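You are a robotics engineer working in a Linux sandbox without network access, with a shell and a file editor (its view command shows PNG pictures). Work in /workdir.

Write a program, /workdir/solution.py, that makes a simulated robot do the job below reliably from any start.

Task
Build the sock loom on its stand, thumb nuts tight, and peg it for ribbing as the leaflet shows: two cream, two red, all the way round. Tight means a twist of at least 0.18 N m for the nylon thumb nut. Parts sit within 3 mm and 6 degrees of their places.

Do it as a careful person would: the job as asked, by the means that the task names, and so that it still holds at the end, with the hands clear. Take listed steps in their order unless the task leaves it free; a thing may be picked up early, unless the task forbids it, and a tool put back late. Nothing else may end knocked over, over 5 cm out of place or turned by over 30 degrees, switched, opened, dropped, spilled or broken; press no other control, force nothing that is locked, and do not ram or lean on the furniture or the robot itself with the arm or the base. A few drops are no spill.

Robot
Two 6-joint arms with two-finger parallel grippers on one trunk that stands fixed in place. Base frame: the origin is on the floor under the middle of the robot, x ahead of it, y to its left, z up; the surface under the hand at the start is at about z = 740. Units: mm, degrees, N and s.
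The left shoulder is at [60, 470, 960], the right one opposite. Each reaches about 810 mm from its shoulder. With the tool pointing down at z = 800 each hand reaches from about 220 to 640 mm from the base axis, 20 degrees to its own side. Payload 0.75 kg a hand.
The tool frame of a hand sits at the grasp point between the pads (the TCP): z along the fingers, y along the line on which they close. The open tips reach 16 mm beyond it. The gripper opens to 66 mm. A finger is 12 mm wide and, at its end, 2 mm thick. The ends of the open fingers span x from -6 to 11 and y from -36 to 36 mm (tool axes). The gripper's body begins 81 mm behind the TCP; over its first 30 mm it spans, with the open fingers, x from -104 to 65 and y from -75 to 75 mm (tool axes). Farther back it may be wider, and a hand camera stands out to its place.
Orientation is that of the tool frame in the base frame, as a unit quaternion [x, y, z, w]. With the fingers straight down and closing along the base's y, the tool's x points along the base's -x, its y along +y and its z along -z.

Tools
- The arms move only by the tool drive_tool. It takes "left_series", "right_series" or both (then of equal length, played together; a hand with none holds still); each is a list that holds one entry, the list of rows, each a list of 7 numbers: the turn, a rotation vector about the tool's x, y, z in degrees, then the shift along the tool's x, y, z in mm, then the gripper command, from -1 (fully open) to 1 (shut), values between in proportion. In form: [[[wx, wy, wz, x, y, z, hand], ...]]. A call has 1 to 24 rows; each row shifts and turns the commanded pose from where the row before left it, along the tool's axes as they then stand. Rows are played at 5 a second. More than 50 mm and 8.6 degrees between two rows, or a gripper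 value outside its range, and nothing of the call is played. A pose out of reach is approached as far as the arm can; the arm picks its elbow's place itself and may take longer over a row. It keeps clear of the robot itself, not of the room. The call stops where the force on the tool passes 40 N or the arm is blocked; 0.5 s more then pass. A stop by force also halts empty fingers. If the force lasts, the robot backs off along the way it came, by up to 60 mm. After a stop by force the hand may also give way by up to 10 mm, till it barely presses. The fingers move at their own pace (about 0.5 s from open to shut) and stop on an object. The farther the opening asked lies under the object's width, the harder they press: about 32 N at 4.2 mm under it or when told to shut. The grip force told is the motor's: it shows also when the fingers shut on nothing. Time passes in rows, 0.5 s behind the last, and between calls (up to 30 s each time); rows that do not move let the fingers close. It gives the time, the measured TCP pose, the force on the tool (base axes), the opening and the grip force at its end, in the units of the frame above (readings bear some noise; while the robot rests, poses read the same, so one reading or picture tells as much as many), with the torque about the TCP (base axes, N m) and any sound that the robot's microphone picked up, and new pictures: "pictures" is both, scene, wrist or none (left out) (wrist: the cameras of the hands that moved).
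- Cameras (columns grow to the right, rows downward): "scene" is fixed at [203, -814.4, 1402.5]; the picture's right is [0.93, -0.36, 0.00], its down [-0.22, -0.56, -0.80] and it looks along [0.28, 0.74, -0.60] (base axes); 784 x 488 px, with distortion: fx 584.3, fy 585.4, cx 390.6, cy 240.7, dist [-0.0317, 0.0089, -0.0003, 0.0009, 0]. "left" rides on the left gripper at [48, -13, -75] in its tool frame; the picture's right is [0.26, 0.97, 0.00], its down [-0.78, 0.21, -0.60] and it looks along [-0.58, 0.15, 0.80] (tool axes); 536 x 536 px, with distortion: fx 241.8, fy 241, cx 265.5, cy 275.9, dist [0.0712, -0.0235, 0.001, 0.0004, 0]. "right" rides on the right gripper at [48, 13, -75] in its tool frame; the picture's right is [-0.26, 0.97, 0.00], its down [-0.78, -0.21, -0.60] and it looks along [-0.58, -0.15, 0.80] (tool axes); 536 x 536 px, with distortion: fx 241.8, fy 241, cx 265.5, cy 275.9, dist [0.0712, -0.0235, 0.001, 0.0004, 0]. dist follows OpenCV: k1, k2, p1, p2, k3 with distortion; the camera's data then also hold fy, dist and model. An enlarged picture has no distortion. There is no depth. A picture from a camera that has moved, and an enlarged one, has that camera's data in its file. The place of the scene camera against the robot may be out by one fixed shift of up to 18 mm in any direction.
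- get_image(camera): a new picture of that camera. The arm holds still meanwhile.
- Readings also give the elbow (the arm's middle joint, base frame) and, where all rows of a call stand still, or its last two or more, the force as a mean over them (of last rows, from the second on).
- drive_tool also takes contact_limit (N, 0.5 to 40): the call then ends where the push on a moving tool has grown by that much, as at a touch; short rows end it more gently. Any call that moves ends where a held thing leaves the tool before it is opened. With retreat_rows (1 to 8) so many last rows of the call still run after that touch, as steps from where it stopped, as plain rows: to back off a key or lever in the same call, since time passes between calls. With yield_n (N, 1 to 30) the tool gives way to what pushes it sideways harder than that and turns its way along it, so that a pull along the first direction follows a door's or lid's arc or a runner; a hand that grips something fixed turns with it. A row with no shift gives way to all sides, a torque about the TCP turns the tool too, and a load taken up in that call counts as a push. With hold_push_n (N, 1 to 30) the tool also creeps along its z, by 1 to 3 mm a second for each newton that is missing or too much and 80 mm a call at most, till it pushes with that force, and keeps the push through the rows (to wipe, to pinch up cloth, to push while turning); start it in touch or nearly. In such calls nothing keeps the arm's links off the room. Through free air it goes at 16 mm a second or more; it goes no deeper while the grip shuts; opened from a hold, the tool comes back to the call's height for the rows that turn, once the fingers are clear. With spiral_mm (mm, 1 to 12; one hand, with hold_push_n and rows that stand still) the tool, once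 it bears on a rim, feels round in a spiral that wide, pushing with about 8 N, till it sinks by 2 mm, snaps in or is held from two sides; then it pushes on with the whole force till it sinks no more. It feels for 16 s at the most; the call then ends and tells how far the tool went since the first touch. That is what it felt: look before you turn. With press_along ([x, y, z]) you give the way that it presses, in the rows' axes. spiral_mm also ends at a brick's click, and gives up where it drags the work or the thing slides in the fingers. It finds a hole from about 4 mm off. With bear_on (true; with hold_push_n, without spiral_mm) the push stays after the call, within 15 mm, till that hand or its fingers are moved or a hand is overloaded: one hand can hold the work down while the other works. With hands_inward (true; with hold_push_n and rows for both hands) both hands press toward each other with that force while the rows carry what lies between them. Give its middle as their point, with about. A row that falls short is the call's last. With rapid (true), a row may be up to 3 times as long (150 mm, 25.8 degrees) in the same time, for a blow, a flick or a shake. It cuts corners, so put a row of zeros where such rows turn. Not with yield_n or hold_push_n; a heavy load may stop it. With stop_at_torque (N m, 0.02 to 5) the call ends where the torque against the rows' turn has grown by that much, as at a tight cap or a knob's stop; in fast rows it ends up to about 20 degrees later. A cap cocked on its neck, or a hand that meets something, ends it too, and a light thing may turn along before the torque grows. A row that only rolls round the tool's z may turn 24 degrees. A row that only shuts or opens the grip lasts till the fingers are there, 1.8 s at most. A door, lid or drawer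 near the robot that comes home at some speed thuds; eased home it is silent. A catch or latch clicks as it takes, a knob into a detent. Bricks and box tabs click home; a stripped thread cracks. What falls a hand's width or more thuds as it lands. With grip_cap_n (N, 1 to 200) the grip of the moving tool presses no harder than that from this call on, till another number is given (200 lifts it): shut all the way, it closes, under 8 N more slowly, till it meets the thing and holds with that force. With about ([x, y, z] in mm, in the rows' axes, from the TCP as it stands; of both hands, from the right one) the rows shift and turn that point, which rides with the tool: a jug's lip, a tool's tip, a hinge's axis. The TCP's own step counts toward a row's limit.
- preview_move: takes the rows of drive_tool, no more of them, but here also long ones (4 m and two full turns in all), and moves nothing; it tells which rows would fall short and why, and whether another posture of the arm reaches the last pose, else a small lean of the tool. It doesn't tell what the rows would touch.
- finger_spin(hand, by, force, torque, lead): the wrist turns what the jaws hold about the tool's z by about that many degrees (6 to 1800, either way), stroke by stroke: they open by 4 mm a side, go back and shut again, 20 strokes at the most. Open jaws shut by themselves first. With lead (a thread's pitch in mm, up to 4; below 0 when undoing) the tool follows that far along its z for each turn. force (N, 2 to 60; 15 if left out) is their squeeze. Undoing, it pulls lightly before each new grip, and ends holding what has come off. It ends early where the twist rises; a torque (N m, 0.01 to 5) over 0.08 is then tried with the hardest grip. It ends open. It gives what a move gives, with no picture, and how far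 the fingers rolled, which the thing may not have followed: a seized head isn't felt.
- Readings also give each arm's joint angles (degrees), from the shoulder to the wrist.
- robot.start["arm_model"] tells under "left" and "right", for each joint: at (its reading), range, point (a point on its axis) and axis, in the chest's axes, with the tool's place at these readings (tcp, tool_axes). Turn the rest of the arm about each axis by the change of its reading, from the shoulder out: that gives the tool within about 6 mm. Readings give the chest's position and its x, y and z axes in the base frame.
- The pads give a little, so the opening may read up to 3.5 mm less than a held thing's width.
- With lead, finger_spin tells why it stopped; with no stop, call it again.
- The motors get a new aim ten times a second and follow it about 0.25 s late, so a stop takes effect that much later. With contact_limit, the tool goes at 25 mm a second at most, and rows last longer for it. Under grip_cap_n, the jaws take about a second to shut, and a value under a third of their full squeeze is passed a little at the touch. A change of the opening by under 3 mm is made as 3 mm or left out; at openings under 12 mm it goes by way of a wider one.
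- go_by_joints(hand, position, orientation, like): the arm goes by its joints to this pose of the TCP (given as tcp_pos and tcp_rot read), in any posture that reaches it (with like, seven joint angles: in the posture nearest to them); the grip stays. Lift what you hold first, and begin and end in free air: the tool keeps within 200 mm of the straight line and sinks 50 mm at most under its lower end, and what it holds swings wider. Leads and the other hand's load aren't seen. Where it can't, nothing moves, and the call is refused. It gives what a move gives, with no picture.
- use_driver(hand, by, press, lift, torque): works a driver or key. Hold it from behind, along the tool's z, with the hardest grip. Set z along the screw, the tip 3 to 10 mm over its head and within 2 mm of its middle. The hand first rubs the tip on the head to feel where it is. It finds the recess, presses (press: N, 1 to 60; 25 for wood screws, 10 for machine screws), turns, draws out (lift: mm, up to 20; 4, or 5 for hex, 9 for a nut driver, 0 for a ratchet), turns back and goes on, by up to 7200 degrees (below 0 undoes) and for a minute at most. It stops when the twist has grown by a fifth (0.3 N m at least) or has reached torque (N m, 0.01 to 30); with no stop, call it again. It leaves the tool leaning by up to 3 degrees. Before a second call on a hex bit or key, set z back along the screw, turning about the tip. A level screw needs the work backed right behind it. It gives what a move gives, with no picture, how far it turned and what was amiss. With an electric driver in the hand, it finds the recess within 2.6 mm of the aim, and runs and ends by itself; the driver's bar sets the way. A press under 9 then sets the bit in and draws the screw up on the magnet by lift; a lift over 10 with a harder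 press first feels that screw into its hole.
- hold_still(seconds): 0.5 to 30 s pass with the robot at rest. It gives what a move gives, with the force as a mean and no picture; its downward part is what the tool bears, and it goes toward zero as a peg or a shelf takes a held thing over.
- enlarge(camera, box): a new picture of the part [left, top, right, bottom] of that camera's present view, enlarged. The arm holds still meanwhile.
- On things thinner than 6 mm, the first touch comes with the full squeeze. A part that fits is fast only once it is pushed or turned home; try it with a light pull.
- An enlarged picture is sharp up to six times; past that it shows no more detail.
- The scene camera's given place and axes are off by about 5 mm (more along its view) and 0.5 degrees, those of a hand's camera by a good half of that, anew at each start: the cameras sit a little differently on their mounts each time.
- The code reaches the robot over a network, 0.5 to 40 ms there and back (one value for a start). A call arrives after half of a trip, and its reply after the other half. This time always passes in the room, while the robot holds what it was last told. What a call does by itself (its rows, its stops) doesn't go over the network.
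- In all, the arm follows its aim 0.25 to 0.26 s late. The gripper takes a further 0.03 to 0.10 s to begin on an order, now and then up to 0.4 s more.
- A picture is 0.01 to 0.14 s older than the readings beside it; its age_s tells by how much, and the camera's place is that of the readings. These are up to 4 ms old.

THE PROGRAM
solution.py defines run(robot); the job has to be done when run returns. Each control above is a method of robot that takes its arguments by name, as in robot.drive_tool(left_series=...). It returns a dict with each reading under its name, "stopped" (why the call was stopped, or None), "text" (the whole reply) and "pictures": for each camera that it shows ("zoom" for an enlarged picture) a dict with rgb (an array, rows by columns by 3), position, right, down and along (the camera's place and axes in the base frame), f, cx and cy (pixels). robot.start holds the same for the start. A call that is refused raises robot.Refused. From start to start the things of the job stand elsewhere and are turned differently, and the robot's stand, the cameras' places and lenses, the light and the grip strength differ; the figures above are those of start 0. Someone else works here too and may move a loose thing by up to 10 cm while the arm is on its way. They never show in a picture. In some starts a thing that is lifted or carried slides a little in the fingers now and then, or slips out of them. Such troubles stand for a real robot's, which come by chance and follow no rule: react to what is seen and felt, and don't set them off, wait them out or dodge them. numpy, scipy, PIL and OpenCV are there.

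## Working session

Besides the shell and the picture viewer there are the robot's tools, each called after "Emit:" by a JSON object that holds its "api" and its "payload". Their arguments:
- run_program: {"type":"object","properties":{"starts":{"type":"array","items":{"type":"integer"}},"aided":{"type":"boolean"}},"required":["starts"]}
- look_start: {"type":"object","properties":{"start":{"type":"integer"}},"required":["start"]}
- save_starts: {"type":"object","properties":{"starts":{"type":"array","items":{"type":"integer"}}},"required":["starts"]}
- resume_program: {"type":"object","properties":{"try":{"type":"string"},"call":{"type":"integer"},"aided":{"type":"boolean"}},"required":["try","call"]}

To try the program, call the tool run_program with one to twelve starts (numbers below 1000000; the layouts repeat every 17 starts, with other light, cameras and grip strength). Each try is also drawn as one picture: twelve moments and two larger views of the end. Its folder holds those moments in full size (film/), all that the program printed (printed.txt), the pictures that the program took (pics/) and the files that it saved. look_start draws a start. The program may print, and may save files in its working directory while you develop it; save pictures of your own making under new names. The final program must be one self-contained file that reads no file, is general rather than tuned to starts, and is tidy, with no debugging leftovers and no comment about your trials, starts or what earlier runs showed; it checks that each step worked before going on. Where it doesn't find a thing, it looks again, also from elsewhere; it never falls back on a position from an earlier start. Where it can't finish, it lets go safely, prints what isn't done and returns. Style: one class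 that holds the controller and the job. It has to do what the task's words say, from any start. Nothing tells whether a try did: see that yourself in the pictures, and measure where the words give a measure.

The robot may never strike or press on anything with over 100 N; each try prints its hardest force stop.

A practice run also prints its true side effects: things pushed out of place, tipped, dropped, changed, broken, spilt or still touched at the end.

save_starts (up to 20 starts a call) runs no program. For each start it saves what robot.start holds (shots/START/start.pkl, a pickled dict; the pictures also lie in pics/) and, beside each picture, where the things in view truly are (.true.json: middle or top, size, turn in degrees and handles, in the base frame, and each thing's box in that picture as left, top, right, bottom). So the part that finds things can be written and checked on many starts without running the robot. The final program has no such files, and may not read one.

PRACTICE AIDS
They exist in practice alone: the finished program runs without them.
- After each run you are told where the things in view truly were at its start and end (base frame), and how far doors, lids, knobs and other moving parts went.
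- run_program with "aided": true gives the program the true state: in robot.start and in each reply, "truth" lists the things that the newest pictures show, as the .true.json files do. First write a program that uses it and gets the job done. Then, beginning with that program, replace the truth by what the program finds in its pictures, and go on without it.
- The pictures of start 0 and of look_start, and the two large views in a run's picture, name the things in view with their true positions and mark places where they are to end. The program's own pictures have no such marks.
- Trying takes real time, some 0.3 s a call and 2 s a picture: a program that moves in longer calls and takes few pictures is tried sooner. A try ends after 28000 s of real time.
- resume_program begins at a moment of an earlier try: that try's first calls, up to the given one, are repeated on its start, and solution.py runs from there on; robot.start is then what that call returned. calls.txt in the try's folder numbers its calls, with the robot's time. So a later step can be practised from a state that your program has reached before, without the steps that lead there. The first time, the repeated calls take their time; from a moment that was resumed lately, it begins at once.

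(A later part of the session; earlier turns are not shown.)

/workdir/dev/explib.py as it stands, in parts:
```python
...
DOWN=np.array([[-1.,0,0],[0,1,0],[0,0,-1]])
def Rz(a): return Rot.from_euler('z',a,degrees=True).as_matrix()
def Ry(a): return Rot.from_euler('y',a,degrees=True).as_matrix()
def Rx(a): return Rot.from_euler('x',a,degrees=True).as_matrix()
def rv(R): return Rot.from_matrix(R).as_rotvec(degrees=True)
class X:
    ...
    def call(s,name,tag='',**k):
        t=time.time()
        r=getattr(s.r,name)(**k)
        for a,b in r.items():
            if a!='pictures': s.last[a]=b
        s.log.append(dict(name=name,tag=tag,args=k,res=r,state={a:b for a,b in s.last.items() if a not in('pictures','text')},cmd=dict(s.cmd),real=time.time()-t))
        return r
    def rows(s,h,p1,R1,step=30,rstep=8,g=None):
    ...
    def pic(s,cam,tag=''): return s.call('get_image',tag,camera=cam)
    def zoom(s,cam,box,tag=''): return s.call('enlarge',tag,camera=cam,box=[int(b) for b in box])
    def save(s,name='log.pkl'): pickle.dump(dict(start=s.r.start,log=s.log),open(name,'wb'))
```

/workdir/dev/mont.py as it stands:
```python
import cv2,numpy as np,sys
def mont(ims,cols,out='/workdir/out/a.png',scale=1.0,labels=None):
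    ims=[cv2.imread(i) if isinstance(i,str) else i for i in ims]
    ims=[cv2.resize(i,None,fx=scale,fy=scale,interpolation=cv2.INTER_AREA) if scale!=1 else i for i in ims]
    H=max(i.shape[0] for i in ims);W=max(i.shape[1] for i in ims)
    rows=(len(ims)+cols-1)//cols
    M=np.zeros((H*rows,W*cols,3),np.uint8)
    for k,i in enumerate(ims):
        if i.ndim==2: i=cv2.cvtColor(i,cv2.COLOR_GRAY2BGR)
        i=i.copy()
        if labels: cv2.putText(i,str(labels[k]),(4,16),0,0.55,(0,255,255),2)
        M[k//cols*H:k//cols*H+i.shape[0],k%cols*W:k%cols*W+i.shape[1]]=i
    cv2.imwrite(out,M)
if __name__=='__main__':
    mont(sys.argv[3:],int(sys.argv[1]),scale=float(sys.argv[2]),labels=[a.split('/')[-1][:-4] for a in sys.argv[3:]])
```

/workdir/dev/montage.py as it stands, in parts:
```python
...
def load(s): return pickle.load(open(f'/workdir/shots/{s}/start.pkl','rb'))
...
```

View /workdir/out/a.png

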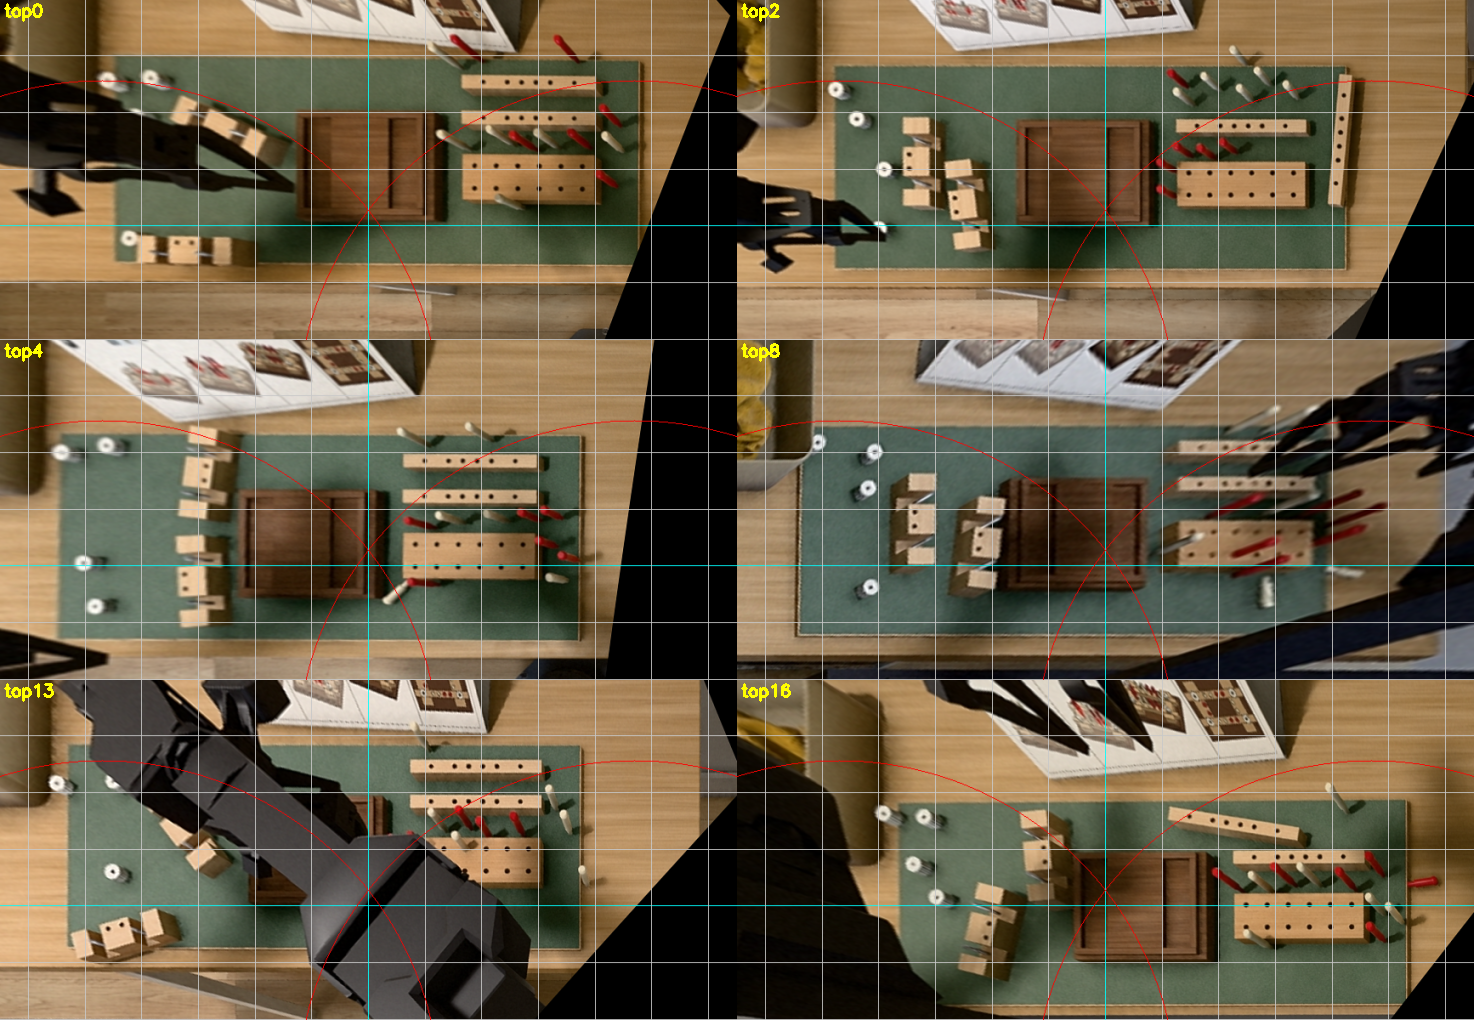

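```bash
cd /workdir; cat > dev/kin.py <<'E'
SHOULDER={'left':np.array([60.,470.,960.]),'right':np.array([60.,-470.,960.])}
SIDE={'left':-1.,'right':1.}
TOOLM=np.array([[0,0,1.],[0,1,0],[-1,0,0]])
def fk(h,q,frames=False):
    s=SIDE[h]; p=SHOULDER[h].copy()
    R=Rz(s*q[0]); ax=[np.array([0,0,s])];pt=[p.copy()]
    ax.append(R[:,1].copy());pt.append(p.copy())
    R=R@Ry(q[1]); p=p+R@np.array([59.55,0,300.]); el=p.copy()
    ax.append(R[:,1].copy());pt.append(p.copy())
    R=R@Ry(q[2]-90); p=p+R[:,0]*300
    ax.append(s*R[:,0]);pt.append(p.copy())
    R=R@Rx(s*q[3]); ax.append(R[:,1].copy());pt.append(p.copy())
    R=R@Ry(q[4]); ax.append(s*R[:,0]);pt.append(p.copy())
    R=R@Rx(s*q[5]); p=p+R[:,0]*199.8
    R=R@TOOLM
    if frames: return p,R,el,np.array(ax),np.array(pt)
    return p,R
def ik(h,p,R):
    s=SIDE[h]; w=np.array(p,float)-199.8*R[:,2]-SHOULDER[h]
    L1=np.hypot(300,59.55); L2=300.; d=np.linalg.norm(w)
    if d>L1+L2-0.5: return None
    az=np.degrees(np.arctan2(w[1],w[0])); el=np.degrees(np.arctan2(w[2],np.hypot(w[0],w[1])))
    a=np.degrees(np.arccos((L1*L1+d*d-L2*L2)/(2*L1*d))); b=np.degrees(np.arccos((L2*L2+d*d-L1*L1)/(2*L2*d)))
    q1=90-(el+a)-np.degrees(np.arctan2(59.55,300)); q2=(b-el)-q1+90
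    M=(Rz(az)@Ry(q1+q2-90)).T@R@TOOLM.T
    q4=np.degrees(np.arccos(np.clip(M[0,0],-1,1)))
    q3=np.degrees(np.arctan2(M[1,0],-M[2,0])); q5=np.degrees(np.arctan2(M[0,1],M[0,2]))
    return np.array([s*az,q1,q2,s*q3,q4,s*q5])
def span(h,p,R): return np.linalg.norm(np.array(p)-199.8*R[:,2]-SHOULDER[h])
def tool(yaw,tilt=0,side=0): return Rz(yaw)@Ry(-tilt)@Rx(side)@DOWN
def azim(h,p): return np.degrees(np.arctan2(p[1]-SHOULDER[h][1],p[0]-SHOULDER[h][0]))
def joints(h,st):
    q0=np.array(st[h+'_joint angles'])[[0,1,3,4,5,6]]; q=q0.copy()
    p,R,el,ax,pt=fk(h,q,True)
    J=np.radians(np.cross(ax,p-pt).T); Je=np.radians(np.cross(ax,el-pt).T); Je[:,2:]=0
    A=np.vstack([J/0.06,Je/0.06,ax.T/0.035,np.eye(6)/0.03])
    b=np.r_[(st[h+'_tcp_pos']-p)/0.06,(st[h+'_elbow']-el)/0.06,rv(Rot.from_quat(st[h+'_tcp_rot']).as_matrix()@R.T)/0.035,np.zeros(6)]
    return q+np.linalg.lstsq(A,b,rcond=None)[0]
E
cat > dev/e2.py <<'E'
def run(robot):
    x=X(robot)
    T=robot.start['truth']
    rails=[t for t in T if 'rail' in t['name']]; bars=[t for t in T if 'bar' in t['name']]
    def safe(h,p,R,tag,**k):
        p=np.array(p,float)
        while span(h,p,R)>590: p[:2]-=(p-SHOULDER[h])[:2]*0.01
        q0=ik(h,*x.cmd[h]); q1=ik(h,p,R); rows=[]
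        n=int(max(np.abs(q1-q0).max()/5,np.linalg.norm(p-x.cmd[h][0])/30,abs(rv(R.T@x.cmd[h][1])).max()/5))+1
        for i in range(n):
            pp,RR=fk(h,q0+(q1-q0)*(i+1)/n); rows+=x.rows(h,pp,RR,45,8.5); x.cmd[h]=(pp,RR)
        for i in range(0,len(rows),24):
            r=x.call('drive_tool',tag,**{h+'_series':[rows[i:i+24]]},pictures='none')
            if r['stopped']: print('STOP',tag,r['stopped'])
        return r
    safe('left',[330,400,1000],tool(-10),'away')
    h='right'
    safe(h,[420,-150,930],tool(40,15),'fr')
    q=ik(h,*x.cmd[h])
    for j in range(6):
        a=[.15,.25,.3,.4,.4,.3][j]
        for d in [8,0,-2,-2,-1,-1,-1,-1,-8,0,2,2,1,1,1,1]:
            q[j]+=a*d; pp,RR=fk(h,q); rows=x.rows(h,pp,RR); x.cmd[h]=(pp,RR)
            x.call('drive_tool','j%d'%j,right_series=[rows],pictures='none')
    c=np.array(rails[0]['centre'])
    for (dx,dy,z,yaw,tilt,side) in [(-40,0,950,0,0,0),(-40,0,900,0,0,0),(-40,60,880,40,0,0),(-40,-60,880,-40,0,0),(0,0,880,90,0,0),(0,0,880,-90,0,0),(0,0,880,160,0,0),(0,0,880,0,0,0),(0,0,880,20,25,0),(-60,0,900,0,-25,0),(0,0,880,0,0,20),(0,0,880,0,0,-20),(0,150,900,40,20,0),(-100,150,900,0,0,0),(-100,200,950,30,0,0),(-100,250,900,30,0,0),(-100,-100,950,0,0,0),(-20,0,850,0,0,0)]:
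        safe(h,[c[0]+dx,c[1]+dy,z],tool(yaw,tilt,side),'view'); x.pic(h,'view')
    x.zoom(h,[134,60,402,328],'view')
    x.pic('scene','sc')
    safe(h,[330,-400,1000],tool(10),'away')
    h='left'
    for b in bars:
        c=np.array(b['centre'])
        for (dx,dy,z,yaw,tilt,side) in [(0,0,930,0,0,0),(0,0,850,0,0,0),(0,0,850,-60,0,0),(0,0,850,60,0,0),(0,0,850,-130,0,0),(0,0,850,-20,30,0),(0,0,870,-20,0,25)]:
            safe(h,[c[0]+dx,c[1]+dy,z],tool(yaw,tilt,side),'view'); x.pic(h,'view')
            if z==850: x.zoom(h,[134,40,402,308],'view')
    safe(h,[330,400,1000],tool(-10),'away')
    x.pic('scene','sc')
    x.save()
E
cat dev/explib.py dev/kin.py dev/e2.py > solution.py; python3 -c "
exec(open('solution.py').read())
for h in ('left','right'):
    q=np.array([30,20,60,10,70,-50.]); print(ik(h,*fk(h,q)))
print(tool(0,30)[:,2], ik('right',[420,-150,930],tool(40,15)))
"
```

```text
[ 30.  20.  60.  10.  70. -50.]
[ 30.  20.  60.  10.  70. -50.]
[ 0.5   0.   -0.87] [41.83 17.86 92.48 -0.58 54.67  2.1 ]
```

Emit:
{"api": "run_program", "payload": {"starts": [6,10,0,8], "aided": true}}

```text
start 6: the program ran to its end; ended at 208 s after 186 calls; force stops 0; side effects: none; picture: runs/005_start6/film.png
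truly, at the start (base frame, mm): loom cross bar middle [450.0, 210.0, 768.0], turned -90.0 degrees; loom cross bar middle [293.0, 237.0, 768.0], turned 178.0 degrees; loom rail middle [515.0, -255.0, 759.0], turned -90.0 degrees; loom rail middle [575.0, -255.0, 759.0], turned -90.0 degrees; knit peg middle [428.0, -372.0, 775.0], turned -8.0 degrees; knit peg middle [460.0, -194.0, 775.0], turned 34.0 degrees; purl peg middle [424.0, -138.0, 775.0], turned 5.0 degrees; purl peg middle [475.0, -353.0, 775.0], turned -113.0 degrees; knit peg middle [507.0, -410.0, 775.0], turned -176.0 degrees; knit peg middle [481.0, -240.0, 775.0], turned 63.0 degrees; purl peg middle [617.0, -158.0, 775.0], turned 47.0 degrees; purl peg middle [628.0, -306.0, 775.0], turned -99.0 degrees; knit peg middle [439.0, -421.0, 775.0], turned 66.0 degrees; knit peg middle [367.0, -196.0, 775.0], turned -98.0 degrees; purl peg middle [461.0, -151.0, 775.0], turned 75.0 degrees; purl peg middle [374.0, -439.0, 766.0], turned 52.0 degrees
truly, at the end (base frame, mm): loom cross bar middle [450.0, 210.0, 768.0], turned -90.0 degrees; loom cross bar middle [293.0, 237.0, 768.0], turned 178.0 degrees; loom rail middle [515.0, -255.0, 759.0], turned -90.0 degrees; loom rail middle [575.0, -255.0, 759.0], turned -90.0 degrees; knit peg middle [428.0, -372.0, 775.0], turned -8.0 degrees; purl peg middle [424.0, -138.0, 775.0], turned 5.0 degrees; purl peg middle [475.0, -353.0, 775.0], turned -113.0 degrees; knit peg middle [507.0, -410.0, 775.0], turned -176.0 degrees; knit peg middle [481.0, -240.0, 775.0], turned 63.0 degrees; purl peg middle [617.0, -158.0, 775.0], turned 47.0 degrees; purl peg middle [628.0, -306.0, 775.0], turned -99.0 degrees; knit peg middle [439.0, -421.0, 775.0],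 turned 66.0 degrees; knit peg middle [367.0, -196.0, 775.0], turned -98.0 degrees; purl peg middle [374.0, -439.0, 766.0], turned 52.0 degrees; nylon thumb nut middle [614.0, 365.0, 757.0], turned 33.0 degrees; nylon thumb nut middle [382.0, 383.0, 757.0], turned 179.0 degrees

start 10: the program ran to its end; ended at 211 s after 186 calls; force stops 0; side effects: none; picture: runs/005_start10/film.png
truly, at the start (base frame, mm): loom cross bar middle [450.0, 210.0, 768.0], turned -90.0 degrees; loom cross bar middle [336.0, 290.0, 768.0], turned -97.0 degrees; loom rail middle [515.0, -255.0, 759.0], turned -90.0 degrees; loom rail middle [622.0, -317.0, 759.0], turned -120.0 degrees; knit peg middle [617.0, -127.0, 775.0], turned 92.0 degrees; knit peg middle [475.0, -423.0, 775.0], turned -16.0 degrees; purl peg middle [407.0, -386.0, 775.0], turned -161.0 degrees; purl peg middle [459.0, -149.0, 775.0], turned -81.0 degrees; knit peg middle [380.0, -441.0, 766.0], turned -17.0 degrees; knit peg middle [551.0, -187.0, 775.0], turned -58.0 degrees; purl peg middle [435.0, -201.0, 781.0], turned -179.0 degrees; purl peg middle [479.0, -185.0, 775.0], turned 96.0 degrees; knit peg middle [477.0, -353.0, 775.0], turned -64.0 degrees; knit peg middle [465.0, -241.0, 775.0], turned 167.0 degrees; purl peg middle [561.0, -149.0, 775.0], turned -135.0 degrees; purl peg middle [587.0, -183.0, 775.0], turned 53.0 degrees
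truly, at the end (base frame, mm): loom cross bar middle [450.0, 210.0, 768.0], turned -90.0 degrees; loom cross bar middle [336.0, 290.0, 768.0], turned -97.0 degrees; loom rail middle [515.0, -255.0, 759.0], turned -90.0 degrees; loom rail middle [622.0, -317.0, 759.0], turned -120.0 degrees; knit peg middle [475.0, -423.0, 775.0], turned -16.0 degrees; purl peg middle [407.0, -386.0, 775.0], turned -161.0 degrees; knit peg middle [380.0, -441.0, 766.0], turned -17.0 degrees; knit peg middle [477.0, -353.0, 775.0], turned -64.0 degrees; nylon thumb nut middle [497.0, 419.0, 757.0], turned 127.0 degrees; nylon thumb nut middle [641.0, 386.0, 752.0], turned -87.0 degrees; nylon thumb nut middle [554.0, 445.0, 757.0], turned -93.0 degrees; nylon thumb nut middle [508.0, 364.0, 757.0], turned -24.0 degrees; peg holder middle [415.0, -255.0, 759.0], turned -90.0 degrees

start 0: the program ran to its end; ended at 212 s after 188 calls; force stops 0; side effects: none; picture: runs/005_start0/film.png
truly, at the start (base frame, mm): loom cross bar middle [337.0, 250.0, 768.0], turned 179.0 degrees; loom cross bar middle [539.0, 195.0, 768.0], turned -26.0 degrees; loom rail middle [565.0, -305.0, 759.0], turned -90.0 degrees; loom rail middle [625.0, -305.0, 759.0], turned -90.0 degrees; knit peg middle [419.0, -282.0, 775.0], turned -128.0 degrees; knit peg middle [524.0, -344.0, 775.0], turned 154.0 degrees; purl peg middle [674.0, -375.0, 775.0], turned 180.0 degrees; purl peg middle [459.0, -442.0, 775.0], turned 81.0 degrees; knit peg middle [520.0, -191.0, 775.0], turned -63.0 degrees; knit peg middle [520.0, -452.0, 775.0], turned 54.0 degrees; purl peg middle [525.0, -397.0, 775.0], turned -128.0 degrees; purl peg middle [564.0, -448.0, 775.0], turned 131.0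 degrees; knit peg middle [529.0, -268.0, 775.0], turned -111.0 degrees; knit peg middle [660.0, -176.0, 775.0], turned 178.0 degrees; purl peg middle [520.0, -305.0, 775.0], turned -61.0 degrees; purl peg middle [673.0, -211.0, 775.0], turned 171.0 degrees
truly, at the end (base frame, mm): loom cross bar middle [337.0, 250.0, 768.0], turned 179.0 degrees; loom cross bar middle [539.0, 195.0, 768.0], turned -26.0 degrees; loom rail middle [565.0, -305.0, 759.0], turned -90.0 degrees; loom rail middle [625.0, -305.0, 759.0], turned -90.0 degrees; knit peg middle [419.0, -282.0, 775.0], turned -128.0 degrees; knit peg middle [524.0, -344.0, 775.0], turned 154.0 degrees; purl peg middle [674.0, -375.0, 775.0], turned 180.0 degrees; purl peg middle [459.0, -442.0, 775.0], turned 81.0 degrees; knit peg middle [520.0, -191.0, 775.0], turned -63.0 degrees; knit peg middle [520.0, -452.0, 775.0], turned 54.0 degrees; purl peg middle [525.0, -397.0, 775.0], turned -128.0 degrees; purl peg middle [564.0, -448.0, 775.0], turned 131.0 degrees; knit peg middle [529.0, -268.0, 775.0], turned -111.0 degrees; knit peg middle [660.0, -176.0, 775.0], turned 178.0 degrees; purl peg middle [520.0, -305.0, 775.0], turned -61.0 degrees; purl peg middle [673.0, -211.0, 775.0], turned 171.0 degrees

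start 8: the program ran to its end; ended at 200 s after 185 calls; force stops 0; side effects: none; picture: runs/005_start8/film.png
truly, at the start (base frame, mm): loom cross bar middle [411.0, 287.0, 768.0], turned -96.0 degrees; loom cross bar middle [450.0, 395.0, 768.0], turned -90.0 degrees; loom rail middle [515.0, -155.0, 759.0], turned -90.0 degrees; loom rail middle [575.0, -155.0, 759.0], turned -90.0 degrees; knit peg middle [612.0, -205.0, 775.0], turned -91.0 degrees; knit peg middle [612.0, -146.0, 775.0], turned -27.0 degrees; purl peg middle [471.0, -120.0, 775.0], turned 106.0 degrees; purl peg middle [371.0, -166.0, 775.0], turned 91.0 degrees; knit peg middle [340.0, -213.0, 755.0], turned 83.0 degrees; knit peg middle [476.0, -213.0, 775.0], turned -25.0 degrees; purl peg middle [456.0, -321.0, 775.0], turned -172.0 degrees; purl peg middle [396.0, -137.0, 781.0], turned -178.0 degrees; knit peg middle [407.0, -27.0, 775.0], turned 101.0 degrees; knit peg middle [381.0, -356.0, 746.0], turned 168.0 degrees; purl peg middle [477.0, -283.0, 775.0], turned -46.0 degrees; purl peg middle [420.0, -286.0, 775.0], turned 157.0 degrees
truly, at the end (base frame, mm): loom cross bar middle [411.0, 287.0, 768.0], turned -96.0 degrees; loom cross bar middle [450.0, 395.0, 768.0], turned -90.0 degrees; loom rail middle [515.0, -155.0, 759.0], turned -90.0 degrees; loom rail middle [575.0, -155.0, 759.0], turned -90.0 degrees; purl peg middle [471.0, -120.0, 775.0], turned 106.0 degrees; purl peg middle [371.0, -166.0, 775.0], turned 91.0 degrees; knit peg middle [340.0, -213.0, 755.0], turned 83.0 degrees; knit peg middle [476.0, -213.0, 775.0], turned -25.0 degrees; purl peg middle [456.0, -321.0, 775.0], turned -172.0 degrees; purl peg middle [396.0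, -137.0, 781.0], turned -178.0 degrees; knit peg middle [407.0, -27.0, 775.0], turned 101.0 degrees; knit peg middle [381.0, -356.0, 746.0], turned 168.0 degrees; purl peg middle [477.0, -283.0, 775.0], turned -46.0 degrees; purl peg middle [420.0, -286.0, 775.0], turned 157.0 degrees; nylon thumb nut middle [344.0, 464.0, 757.0], turned 64.0 degrees; nylon thumb nut middle [572.0, 461.0, 757.0], turned 12.0 degrees
```

```bash
cd /workdir; ls runs
```

```text
002_start13
003_start6
004_start6
005_start0
005_start10
005_start6
005_start8
```

```bash
cd /workdir; cat > dev/a3.py <<'E'
exec(open('/workdir/dev/explib.py').read()); exec(open('/workdir/dev/kin.py').read())
for s in (6,0,8,10):
    L=pickle.load(open(f'/workdir/runs/005_start{s}/log.pkl','rb'))['log']
    print('start',s)
    for j in range(6):
        e=[];t=[];c=[]
        for l in L:
            if l['tag']=='j%d'%j:
                qc=ik('right',*l['cmd']['right']); q=joints('right',l['state'])
                p,R,el,ax,pt=fk('right',q,True)
                tau=np.cross(ax,p-pt)@l['state']['right_wrist_force']/1000+ax@l['state']['right_torque']
                e.append((qc-q)[j]);t.append(tau[j]);c.append(qc[j])
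        if s==6: print(j,'cmd',np.array(c)-c[0])
        print(j,'lag',np.array(e),'k',np.round(np.polyfit(e,t,1),2))
E
python3 dev/a3.py
```

```text
start 6
0 cmd [ 0.    0.   -0.3  -0.6  -0.75 -0.9  -1.05 -1.2  -2.4  -2.4  -2.1  -1.8  -1.65 -1.5  -1.35 -1.2 ]
0 lag [ 0.2   0.21 -0.1  -0.38 -0.47 -0.42 -0.22 -0.36 -0.25 -0.23  0.09  0.27  0.18  0.16  0.21  0.34] k [-0.92 -0.16]
1 cmd [ 0.    0.   -0.5  -1.   -1.25 -1.5  -1.75 -2.   -4.   -4.   -3.5  -3.   -2.75 -2.5  -2.25 -2.  ]
1 lag [ 0.52  0.51  0.01 -0.5  -0.79 -0.98 -1.12 -1.2  -1.17 -1.17 -0.67 -0.17  0.09  0.3   0.35  0.26] k [-1.58 -0.29]
2 cmd [ 0.   0.  -0.6 -1.2 -1.5 -1.8 -2.1 -2.4 -4.8 -4.8 -4.2 -3.6 -3.3 -3.  -2.7 -2.4]
2 lag [ 0.51  0.48 -0.12 -0.59 -0.46 -0.48 -0.32 -0.25 -0.39 -0.36  0.26  0.71  0.46  0.66  0.45  0.74] k [-3.75  1.09]
3 cmd [ 0.   0.  -0.8 -1.6 -2.  -2.4 -2.8 -3.2 -6.4 -6.4 -5.6 -4.8 -4.4 -4.  -3.6 -3.2]
3 lag [ 0.52  0.42 -0.07  0.07 -0.23  0.07  0.22  0.17  0.07  0.19  0.4   0.18  0.02  0.22  0.53  0.61] k [-0.4   0.01]
4 cmd [ 0.   0.  -0.8 -1.6 -2.  -2.4 -2.8 -3.2 -6.4 -6.4 -5.6 -4.8 -4.4 -4.  -3.6 -3.2]
4 lag [-0.04 -0.07 -0.83 -0.66 -0.83 -0.32 -0.35 -0.43 -0.5  -0.23 -0.16  0.26  0.29 -0.01 -0.29 -0.  ] k [-2.   -0.26]
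5 cmd [ 0.   0.  -0.6 -1.2 -1.5 -1.8 -2.1 -2.4 -4.8 -4.8 -4.2 -3.6 -3.3 -3.  -2.7 -2.4]
5 lag [ 0.51  0.47 -0.09 -0.48 -0.6  -0.5  -0.79 -0.12 -0.43 -0.31  0.27  0.6   0.01  0.31  0.47  0.3 ] k [-0.19 -0.02]
start 0
0 lag [ 0.32  0.31  0.03 -0.22 -0.29 -0.35 -0.21 -0.29 -0.27 -0.26  0.05  0.34  0.24  0.24  0.32  0.21] k [-1.31 -0.11]
1 lag [ 0.45  0.38 -0.12 -0.62 -0.87 -1.11 -0.96 -0.94 -1.05 -1.04 -0.53 -0.04  0.21  0.35  0.38  0.59] k [-1.46 -0.44]
2 lag [ 0.16  0.13 -0.5  -0.55 -0.51 -0.2  -0.25 -0.18  0.06  0.16  0.6   0.84  0.77  0.68  0.9   0.47] k [-3.1   1.32]
3 lag [ 0.67  0.61 -0.24  0.   -0.4  -0.11  0.05  0.08 -0.14  0.08  0.18  0.26  0.2   0.45  0.15 -0.14] k [-0.15 -0.03]
4 lag [ 0.06 -0.02 -0.67 -0.31 -0.38  0.22 -0.2  -0.51 -0.59 -0.57  0.03  0.21  0.42 -0.57 -0.12  0.02] k [-1.67  0.07]
5 lag [ 0.45  0.17 -0.4  -0.25 -0.55 -0.32 -0.51 -0.85 -0.84 -0.56  0.03  0.54  0.18  0.48  0.57  0.21] k [-0.22 -0.01]
start 8
0 lag [ 0.45  0.4   0.1  -0.18 -0.33 -0.2  -0.33 -0.3  -0.16 -0.14  0.16  0.39  0.43  0.41  0.35  0.44] k [-0.99  0.1 ]
1 lag [ 0.8   0.77  0.25 -0.24 -0.49 -0.73 -0.77 -0.75 -0.87 -0.86 -0.36  0.14  0.39  0.63  0.67  0.64] k [-1.43  0.29]
2 lag [ 0.66  0.57 -0.05 -0.32 -0.47 -0.26 -0.45 -0.27 -0.79 -0.71 -0.13  0.07  0.02  0.35  0.05  0.16] k [-3.55  0.27]
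3 lag [ 0.23  0.1  -0.47 -0.08 -0.38 -0.53 -0.2  -0.31 -0.16 -0.04  0.3   0.04  0.32  0.25  0.03 -0.22] k [-0.21 -0.01]
4 lag [ 0.28  0.16 -0.31 -0.49 -0.32 -0.11  0.11 -0.31  0.04  0.1   0.02  0.11  0.39  0.09  0.15  0.49] k [-1.94  0.47]
5 lag [ 0.59  0.48  0.08 -0.4  -0.72 -0.49 -0.59  0.1  -0.7  -0.7  -0.12  0.02  0.33  0.07  0.38  0.25] k [-0.17  0.  ]
start 10
0 lag [ 0.27  0.22 -0.09 -0.29 -0.31 -0.2  -0.21 -0.19 -0.44 -0.44 -0.13  0.17  0.32  0.46  0.45  0.44] k [-0.36  0.12]
1 lag [ 0.56  0.55  0.05 -0.44 -0.69 -0.94 -1.05 -1.12 -1.05 -1.05 -0.51 -0.01  0.24  0.49  0.57  0.33] k [-1.32 -0.29]
2 lag [ 0.45  0.28 -0.18 -0.32 -0.32  0.04 -0.02 -0.17 -0.29  0.03  0.63  0.23  0.46  0.28  0.38  0.41] k [-5.97  1.38]
3 lag [ 0.13  0.   -0.6  -0.25 -0.62 -0.38 -0.27 -0.5  -0.58 -0.48 -0.2   0.01 -0.09 -0.17 -0.3  -0.41] k [-0.32 -0.05]
4 lag [ 0.21  0.13 -0.56 -0.68 -0.2  -0.51 -0.16 -0.45 -0.66 -0.59  0.21 -0.13  0.27  0.11  0.26  0.05] k [-1.27 -0.49]
5 lag [ 0.18  0.14 -0.11 -0.43 -0.69 -0.2  -0.44 -0.27  0.18  0.18  0.45  0.12  0.42  0.28  0.09  0.33] k [-0.14  0.  ]
```

```bash
cd /workdir/runs/005_start6/pics; ls *zoom.png | tr '\n' ' '; python3 /workdir/dev/mont.py 3 1 $(ls *zoom.png | sed -n '1p;2p;3p;4p;6p;9p')
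```

```text
164_zoom.png 171_zoom.png 175_zoom.png 178_zoom.png 183_zoom.png 188_zoom.png 195_zoom.png 199_zoom.png 202_zoom.png 207_zoom.png 212_zoom.png 
```

View /workdir/out/a.png

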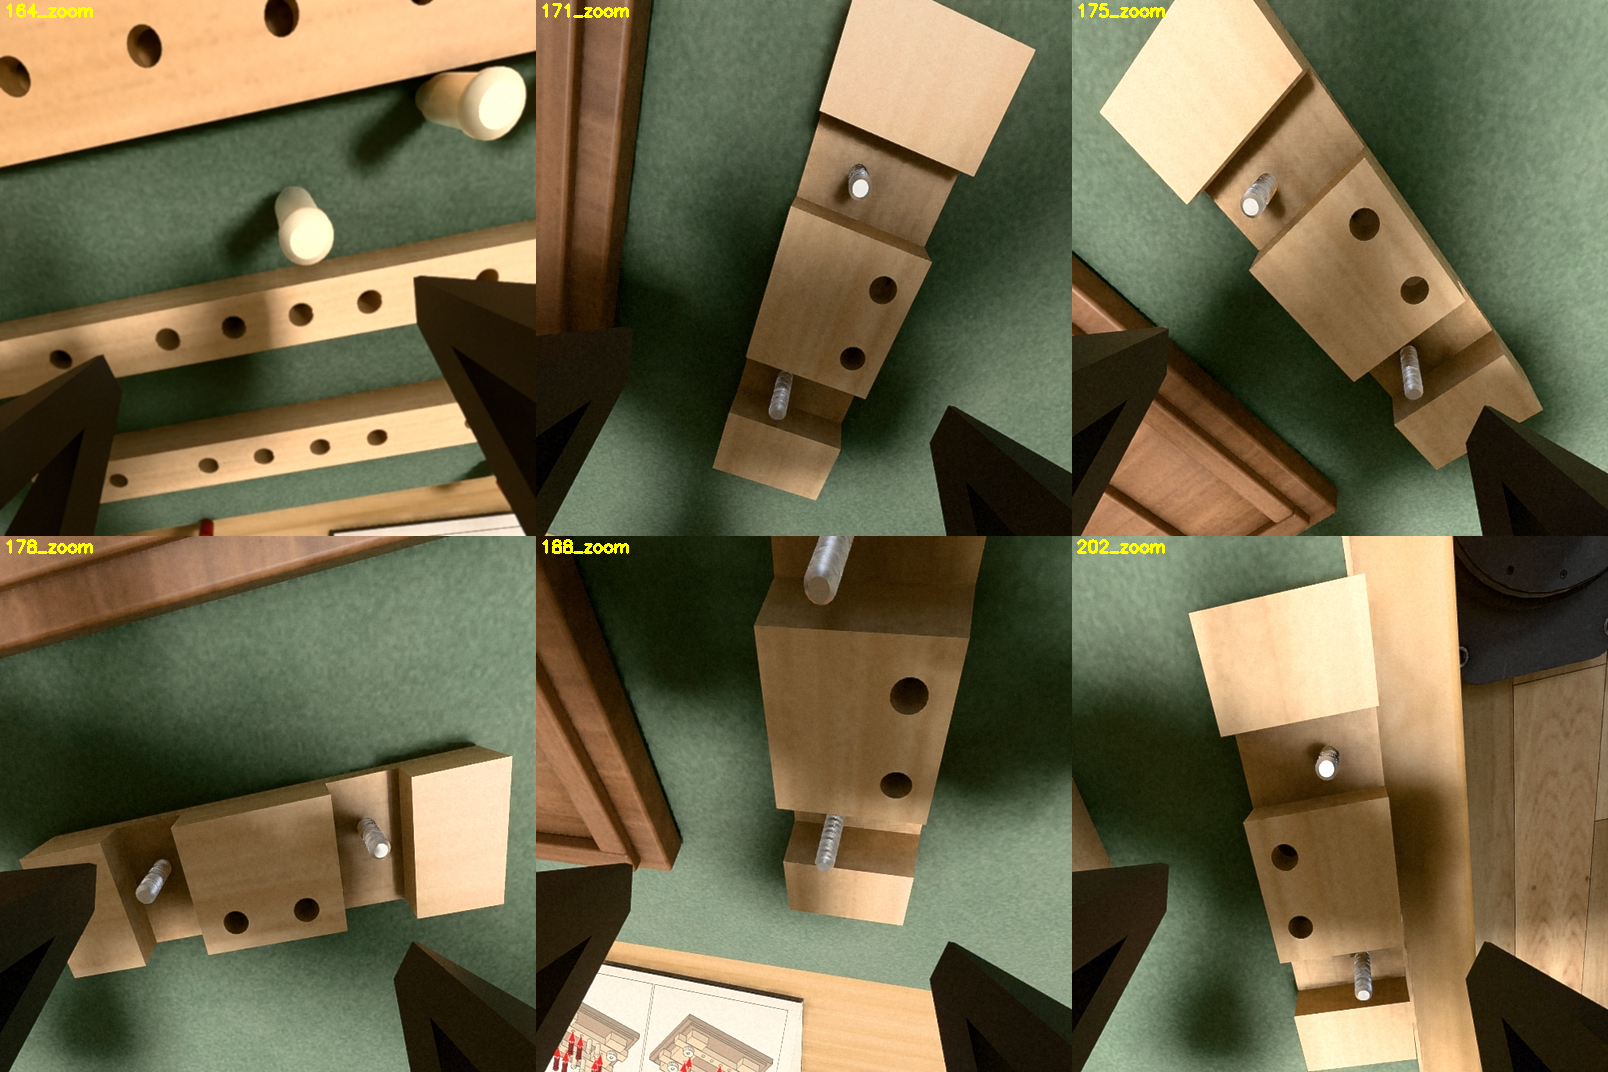

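```bash
cd /workdir; cat > dev/vis.py <<'E'
from scipy.optimize import least_squares
from scipy import ndimage as ni
def expm(w): return Rot.from_rotvec(w,degrees=True).as_matrix()
class View:
    def __init__(s,p):
        s.rgb=p['rgb']; s.c=np.array(p['position'],float)
        u,_,vt=np.linalg.svd(np.array([p['right'],p['down'],p['along']],float).T); s.R=u@vt
        s.f=np.array([p['f'],p.get('fy',p['f'])]); s.pp=np.array([p['cx'],p['cy']]); s.dist=np.array(p.get('dist',np.zeros(5)),float)
        s.img=cv2.GaussianBlur(s.rgb.astype('f4'),(0,0),0.8)
    def pix(s,C):
        x,y=C[...,0]/C[...,2],C[...,1]/C[...,2]; r2=np.minimum(x*x+y*y,3.0); k1,k2,p1,p2,_=s.dist
        k=1+k1*r2+k2*r2*r2
        return np.stack([x*k+2*p1*x*y+p2*(r2+2*x*x),y*k+p1*(r2+2*y*y)+2*p2*x*y],-1)*s.f+s.pp
    def project(s,P): return s.pix((np.asarray(P,float)-s.c)@s.R)
    def rays(s,px):
        K=np.array([[s.f[0],0,s.pp[0]],[0,s.f[1],s.pp[1]],[0,0,1]])
        n=cv2.undistortPoints(np.array(px,float).reshape(-1,1,2),K,s.dist).reshape(-1,2)
        return np.c_[n,np.ones(len(n))]@s.R.T
    def on(s,px,z):
        d=s.rays(px); return s.c+d*((z-s.c[2])/d[:,2])[:,None]
def hidden(P,c,boxes):
    d=c-P; d=np.where(abs(d)<1e-9,1e-9,d); out=np.zeros(len(P),bool)
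    for lo,hi in boxes:
        a=(np.array(lo)+.08-P)/d; b=(np.array(hi)-.08-P)/d
        t0=np.minimum(a,b).max(1); t1=np.maximum(a,b).min(1)
        out|=(t1>np.maximum(t0,0))
    return out
def seg(a,b,n):
    a=np.array(a,float);b=np.array(b,float); t=(np.arange(n)+.5)/n
    return a+np.outer(t,b-a),np.tile((b-a)/np.linalg.norm(b-a),(n,1))
def circ(c,r,n):
    a=np.arange(n)*2*np.pi/n; z=0*a
    return np.array(c)+r*np.c_[np.cos(a),np.sin(a),z],np.c_[-np.sin(a),np.cos(a),z]
def rect(x0,x1,y0,y1,z,nx,ny):
    return [seg((x0,y0,z),(x1,y0,z),nx),seg((x0,y1,z),(x1,y1,z),nx),seg((x0,y0,z),(x0,y1,z),ny),seg((x1,y0,z),(x1,y1,z),ny)]
def stack(L): return np.vstack([a for a,b in L]),np.vstack([b for a,b in L])
def measure(v,px,n,reach):
    t=np.arange(-reach-1,reach+1.01,0.5); tg=np.c_[-n[:,1],n[:,0]]
    prof=0
    for o in (-1.5,0,1.5):
        q=(px[:,None]+n[:,None]*t[None,:,None]+o*tg[:,None]).astype('f4')
        prof=prof+cv2.remap(v.img,q[...,0],q[...,1],cv2.INTER_LINEAR,borderMode=cv2.BORDER_REPLICATE)/3
    g=np.linalg.norm(prof[:,2:]-prof[:,:-2],axis=2); tt=t[1:-1]
    peak=(g[:,1:-1]>=g[:,2:])&(g[:,1:-1]>g[:,:-2])
    sc=np.where(peak,np.sqrt(g[:,1:-1])*np.exp(-.5*(tt[1:-1]/(reach*.8))**2),0)
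    k=sc.argmax(1)+1; i=np.arange(len(px))
    a,b,c=g[i,k-1],g[i,k],g[i,k+1]
    off=tt[k]+.5*np.clip(.5*(a-c)/np.minimum(a-2*b+c,-1e-6),-.5,.5)
    dark=np.minimum(prof[i,np.maximum(k-4,0)].max(1),prof[i,np.minimum(k+6,len(t)-1)].max(1))
    return off,np.where(sc.max(1)>0,b,0),dark
def samples(v,P,T):
    px=v.project(P); d=v.project(P+T*.2)-px; d/=np.linalg.norm(d,axis=1)[:,None]+1e-9
    H,W=v.rgb.shape[:2]
    ok=(((P-v.c)@v.R)[:,2]>10)&(px[:,0]>3)&(px[:,0]<W-4)&(px[:,1]>3)&(px[:,1]<H-4)
    return px,np.c_[-d[:,1],d[:,0]],ok
def draw(v,px,col=(0,255,255),im=None,sc=1):
    if im is None: im=cv2.resize(v.rgb[:,:,::-1],None,fx=sc,fy=sc,interpolation=cv2.INTER_CUBIC)
    for p in px:
        if abs(p).max()<3000: cv2.circle(im,tuple(int(a) for a in np.round(((p+.5)*sc-.5)*8)),7,col,-1,cv2.LINE_AA,3)
    return im
def bundle(views,model,g0,fixed,reaches=(8,5,3,2,2),minG=5,verbose=True):
    """views have poses in the object's frame; fits poses and free geometry"""
    g=dict(g0); free=[k for k in g if k not in fixed]
    for reach in reaches:
        obs=[]
        P,T,boxes=model(g)
        for v in views:
            px,n,ok=samples(v,P,T); ok&=~hidden(P,v.c,boxes)
            off,G,dark=measure(v,px[ok],n[ok],reach); good=G>minG; idx=np.nonzero(ok)[0][good]
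            obs.append((idx,(px[ok]+n[ok]*off[:,None])[good],n[idx]))
        def res(x):
            gg=dict(g); gg.update({k:g[k]+x[i] for i,k in enumerate(free)}); P=model(gg)[0]; out=[x[:len(free)]*.05]
            for i,(v,(idx,m,n)) in enumerate(zip(views,obs)):
                y=x[len(free)+6*i:][:6]
                out.append(((v.pix((P[idx]-v.c-y[:3])@(expm(y[3:])@v.R))-m)*n).sum(1))
            return np.concatenate(out)
        f=least_squares(res,np.zeros(len(free)+6*len(views)),loss='cauchy',f_scale=max(.4,reach/6),max_nfev=25,diff_step=None)
        g.update({k:g[k]+f.x[i] for i,k in enumerate(free)})
        for i,v in enumerate(views):
            y=f.x[len(free)+6*i:][:6]; v.c=v.c+y[:3]; v.R=expm(y[3:])@v.R
    if verbose: print({k:round(float(g[k]),2) for k in free},'med res',np.median(abs(f.fun)),len(f.fun))
    return g
def pnp(v,P,px):
    def res(y): return (v.pix((np.array(P,float)-v.c-y[:3])@(expm(y[3:])@v.R))-np.array(px)).ravel()
    f=least_squares(res,np.zeros(6),loss='soft_l1'); v.c=v.c+f.x[:3]; v.R=expm(f.x[3:])@v.R
    return abs(f.fun).mean()
def logviews(path,name=None):
    L=pickle.load(open(path,'rb'))['log']; out=[]
    for l in L:
        for k,p in l['res'].get('pictures',{}).items():
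            v=View(p); v.kind=k; v.cam=l['args'].get('camera',k); v.state=l['state']; v.tag=l['tag']; v.truth=l['res'].get('truth'); v.c0=v.c.copy(); v.R0=v.R.copy(); v.args=l['args']; out.append(v)
    return out
E
cat > dev/h.py <<'E'
import sys; sys.path.insert(0,'/workdir/dev')
for _f in ('explib','kin','vis'): exec(open(f'/workdir/dev/{_f}.py').read())
from mont import mont
E
cat > dev/a4.py <<'E'
exec(open('/workdir/dev/h.py').read())
V=[v for v in logviews('/workdir/runs/005_start6/log.pkl') if v.kind=='zoom']
# bar frame: x across (holes at +x), y along, z up
def barmodel(g):
    w,L,h,fl,a,b=22,75,g['h'],g['fl'],g['a'],g['b']; E=[]
    for y0,y1,n in ((-L,-b,8),(-a,a,12),(b,L,8)): E+=rect(-w,w,y0,y1,h,10,n)
    for s in (-1,1):
        E+=rect(-w,w,s*a,s*b,fl,10,6)
        for y in (a,b):
            for x in (-w,w): E.append(seg((x,s*y,fl),(x,s*y,h),5))
        for x in (-w,w): E.append(seg((x,s*L,0),(x,s*L,h),6))
        E.append(circ((g['hx'],s*g['hy'],h),g['hr'],20)); E.append(circ((g['sx'],s*g['sy'],g['sh']),g['sr'],12))
    E+=rect(-w,w,-L,L,0,6,20)
    return (*stack(E),[((-w,-L,0),(w,L,fl)),((-w,-L,0),(w,-b,h)),((-w,-a,0),(w,a,h)),((-w,b,0),(w,L,h))])
# two views with hand-marked points; bar 1 lies at (450,210), yaw -90: its +y runs along base +x here
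ann={1:dict(e0=(820,111),e1=(974,177),e2=(1035,50),m0=(788,207),m1=(931,262),m2=(866,398),m3=(746,359),f0=(727,420),f1=(840,449),f2=(816,500),f3=(713,468),h0=(882,290),h1=(852,358),s0=(860,188),s1=(779,411),o=(536,0)),
     3:dict(e0=(410,768),e1=(418,918),e2=(504,904),e3=(512,756),m0=(330,795),m1=(347,931),m2=(208,954),m3=(178,828),h0=(306,909),h1=(236,922),s0=(381,850),s1=(143,896),o=(0,536))}
def pts(g):
    h,a,b=g[:3]; hx,hy,sx,sy=g[3:7]
    return dict(e0=(-22,b,h),e1=(22,b,h),e2=(22,75,h),e3=(-22,75,h),m0=(-22,a,h),m1=(22,a,h),m2=(22,-a,h),m3=(-22,-a,h),f0=(-22,-b,h),f1=(22,-b,h),f2=(22,-75,h),f3=(-22,-75,h),h0=(hx,hy,h),h1=(hx,-hy,h),s0=(sx,sy,39),s1=(sx,-sy,39))
Rb=Rz(90)
for v in V[1:6]: v.c=Rb.T@(v.c-[450,210,749]); v.R=Rb.T@v.R
def res(x):
    P=pts(x[:7]); out=[]
    for i,k in enumerate(ann):
        v=V[k]; y=x[7+6*i:][:6]
        for n,p in ann[k].items():
            if n!='o': out.append(v.pix((np.array(P[n])-v.c-y[:3])@(expm(y[3:])@v.R))-(np.array(p)-ann[k]['o']))
    return np.concatenate(out)
f=least_squares(res,np.r_[30,24,48,13,12,-4,36,np.zeros(12)]); print(f.x,abs(f.fun).mean())
for i,k in enumerate(ann): y=f.x[7+6*i:][:6]; V[k].c+=y[:3]; V[k].R=expm(y[3:])@V[k].R
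g=dict(zip('h a b hx hy sx sy'.split(),f.x[:7])); g.update(fl=g['h']-20,hr=4.3,sr=2.2,sh=39)
g=bundle([V[1],V[3]],barmodel,g,[],reaches=(10,6,4,3,2,2))
ims=[]
for v in (V[1],V[3]):
    P,T,B=barmodel(g); ims.append(draw(v,v.project(P[~hidden(P,v.c,B)]),sc=1.4))
    print(Rb@v.c+[450,210,749]-v.c0, rv(Rb@v.R@v.R0.T))
mont(ims,2)
E
python3 dev/a4.py
```

```text
[30.64 24.03 47.83 11.77 11.93 -5.7  36.17 -6.82  4.59  2.1  -0.76  1.34  3.82  1.89  1.25  7.21 -0.43  4.65  3.86] 1.190690150702973
{'h': 29.16, 'a': 24.42, 'b': 47.51, 'hx': 12.01, 'hy': 11.99, 'sx': -5.96, 'sy': 36.02, 'fl': 10.29, 'hr': 4.15, 'sr': 1.99, 'sh': 39.31} med res 0.07625554082313998 514
[-4.2  -1.5   1.64] [-3.31 -0.65  4.  ]
[-1.56 -1.78  4.38] [-3.3  -0.57  3.98]
```

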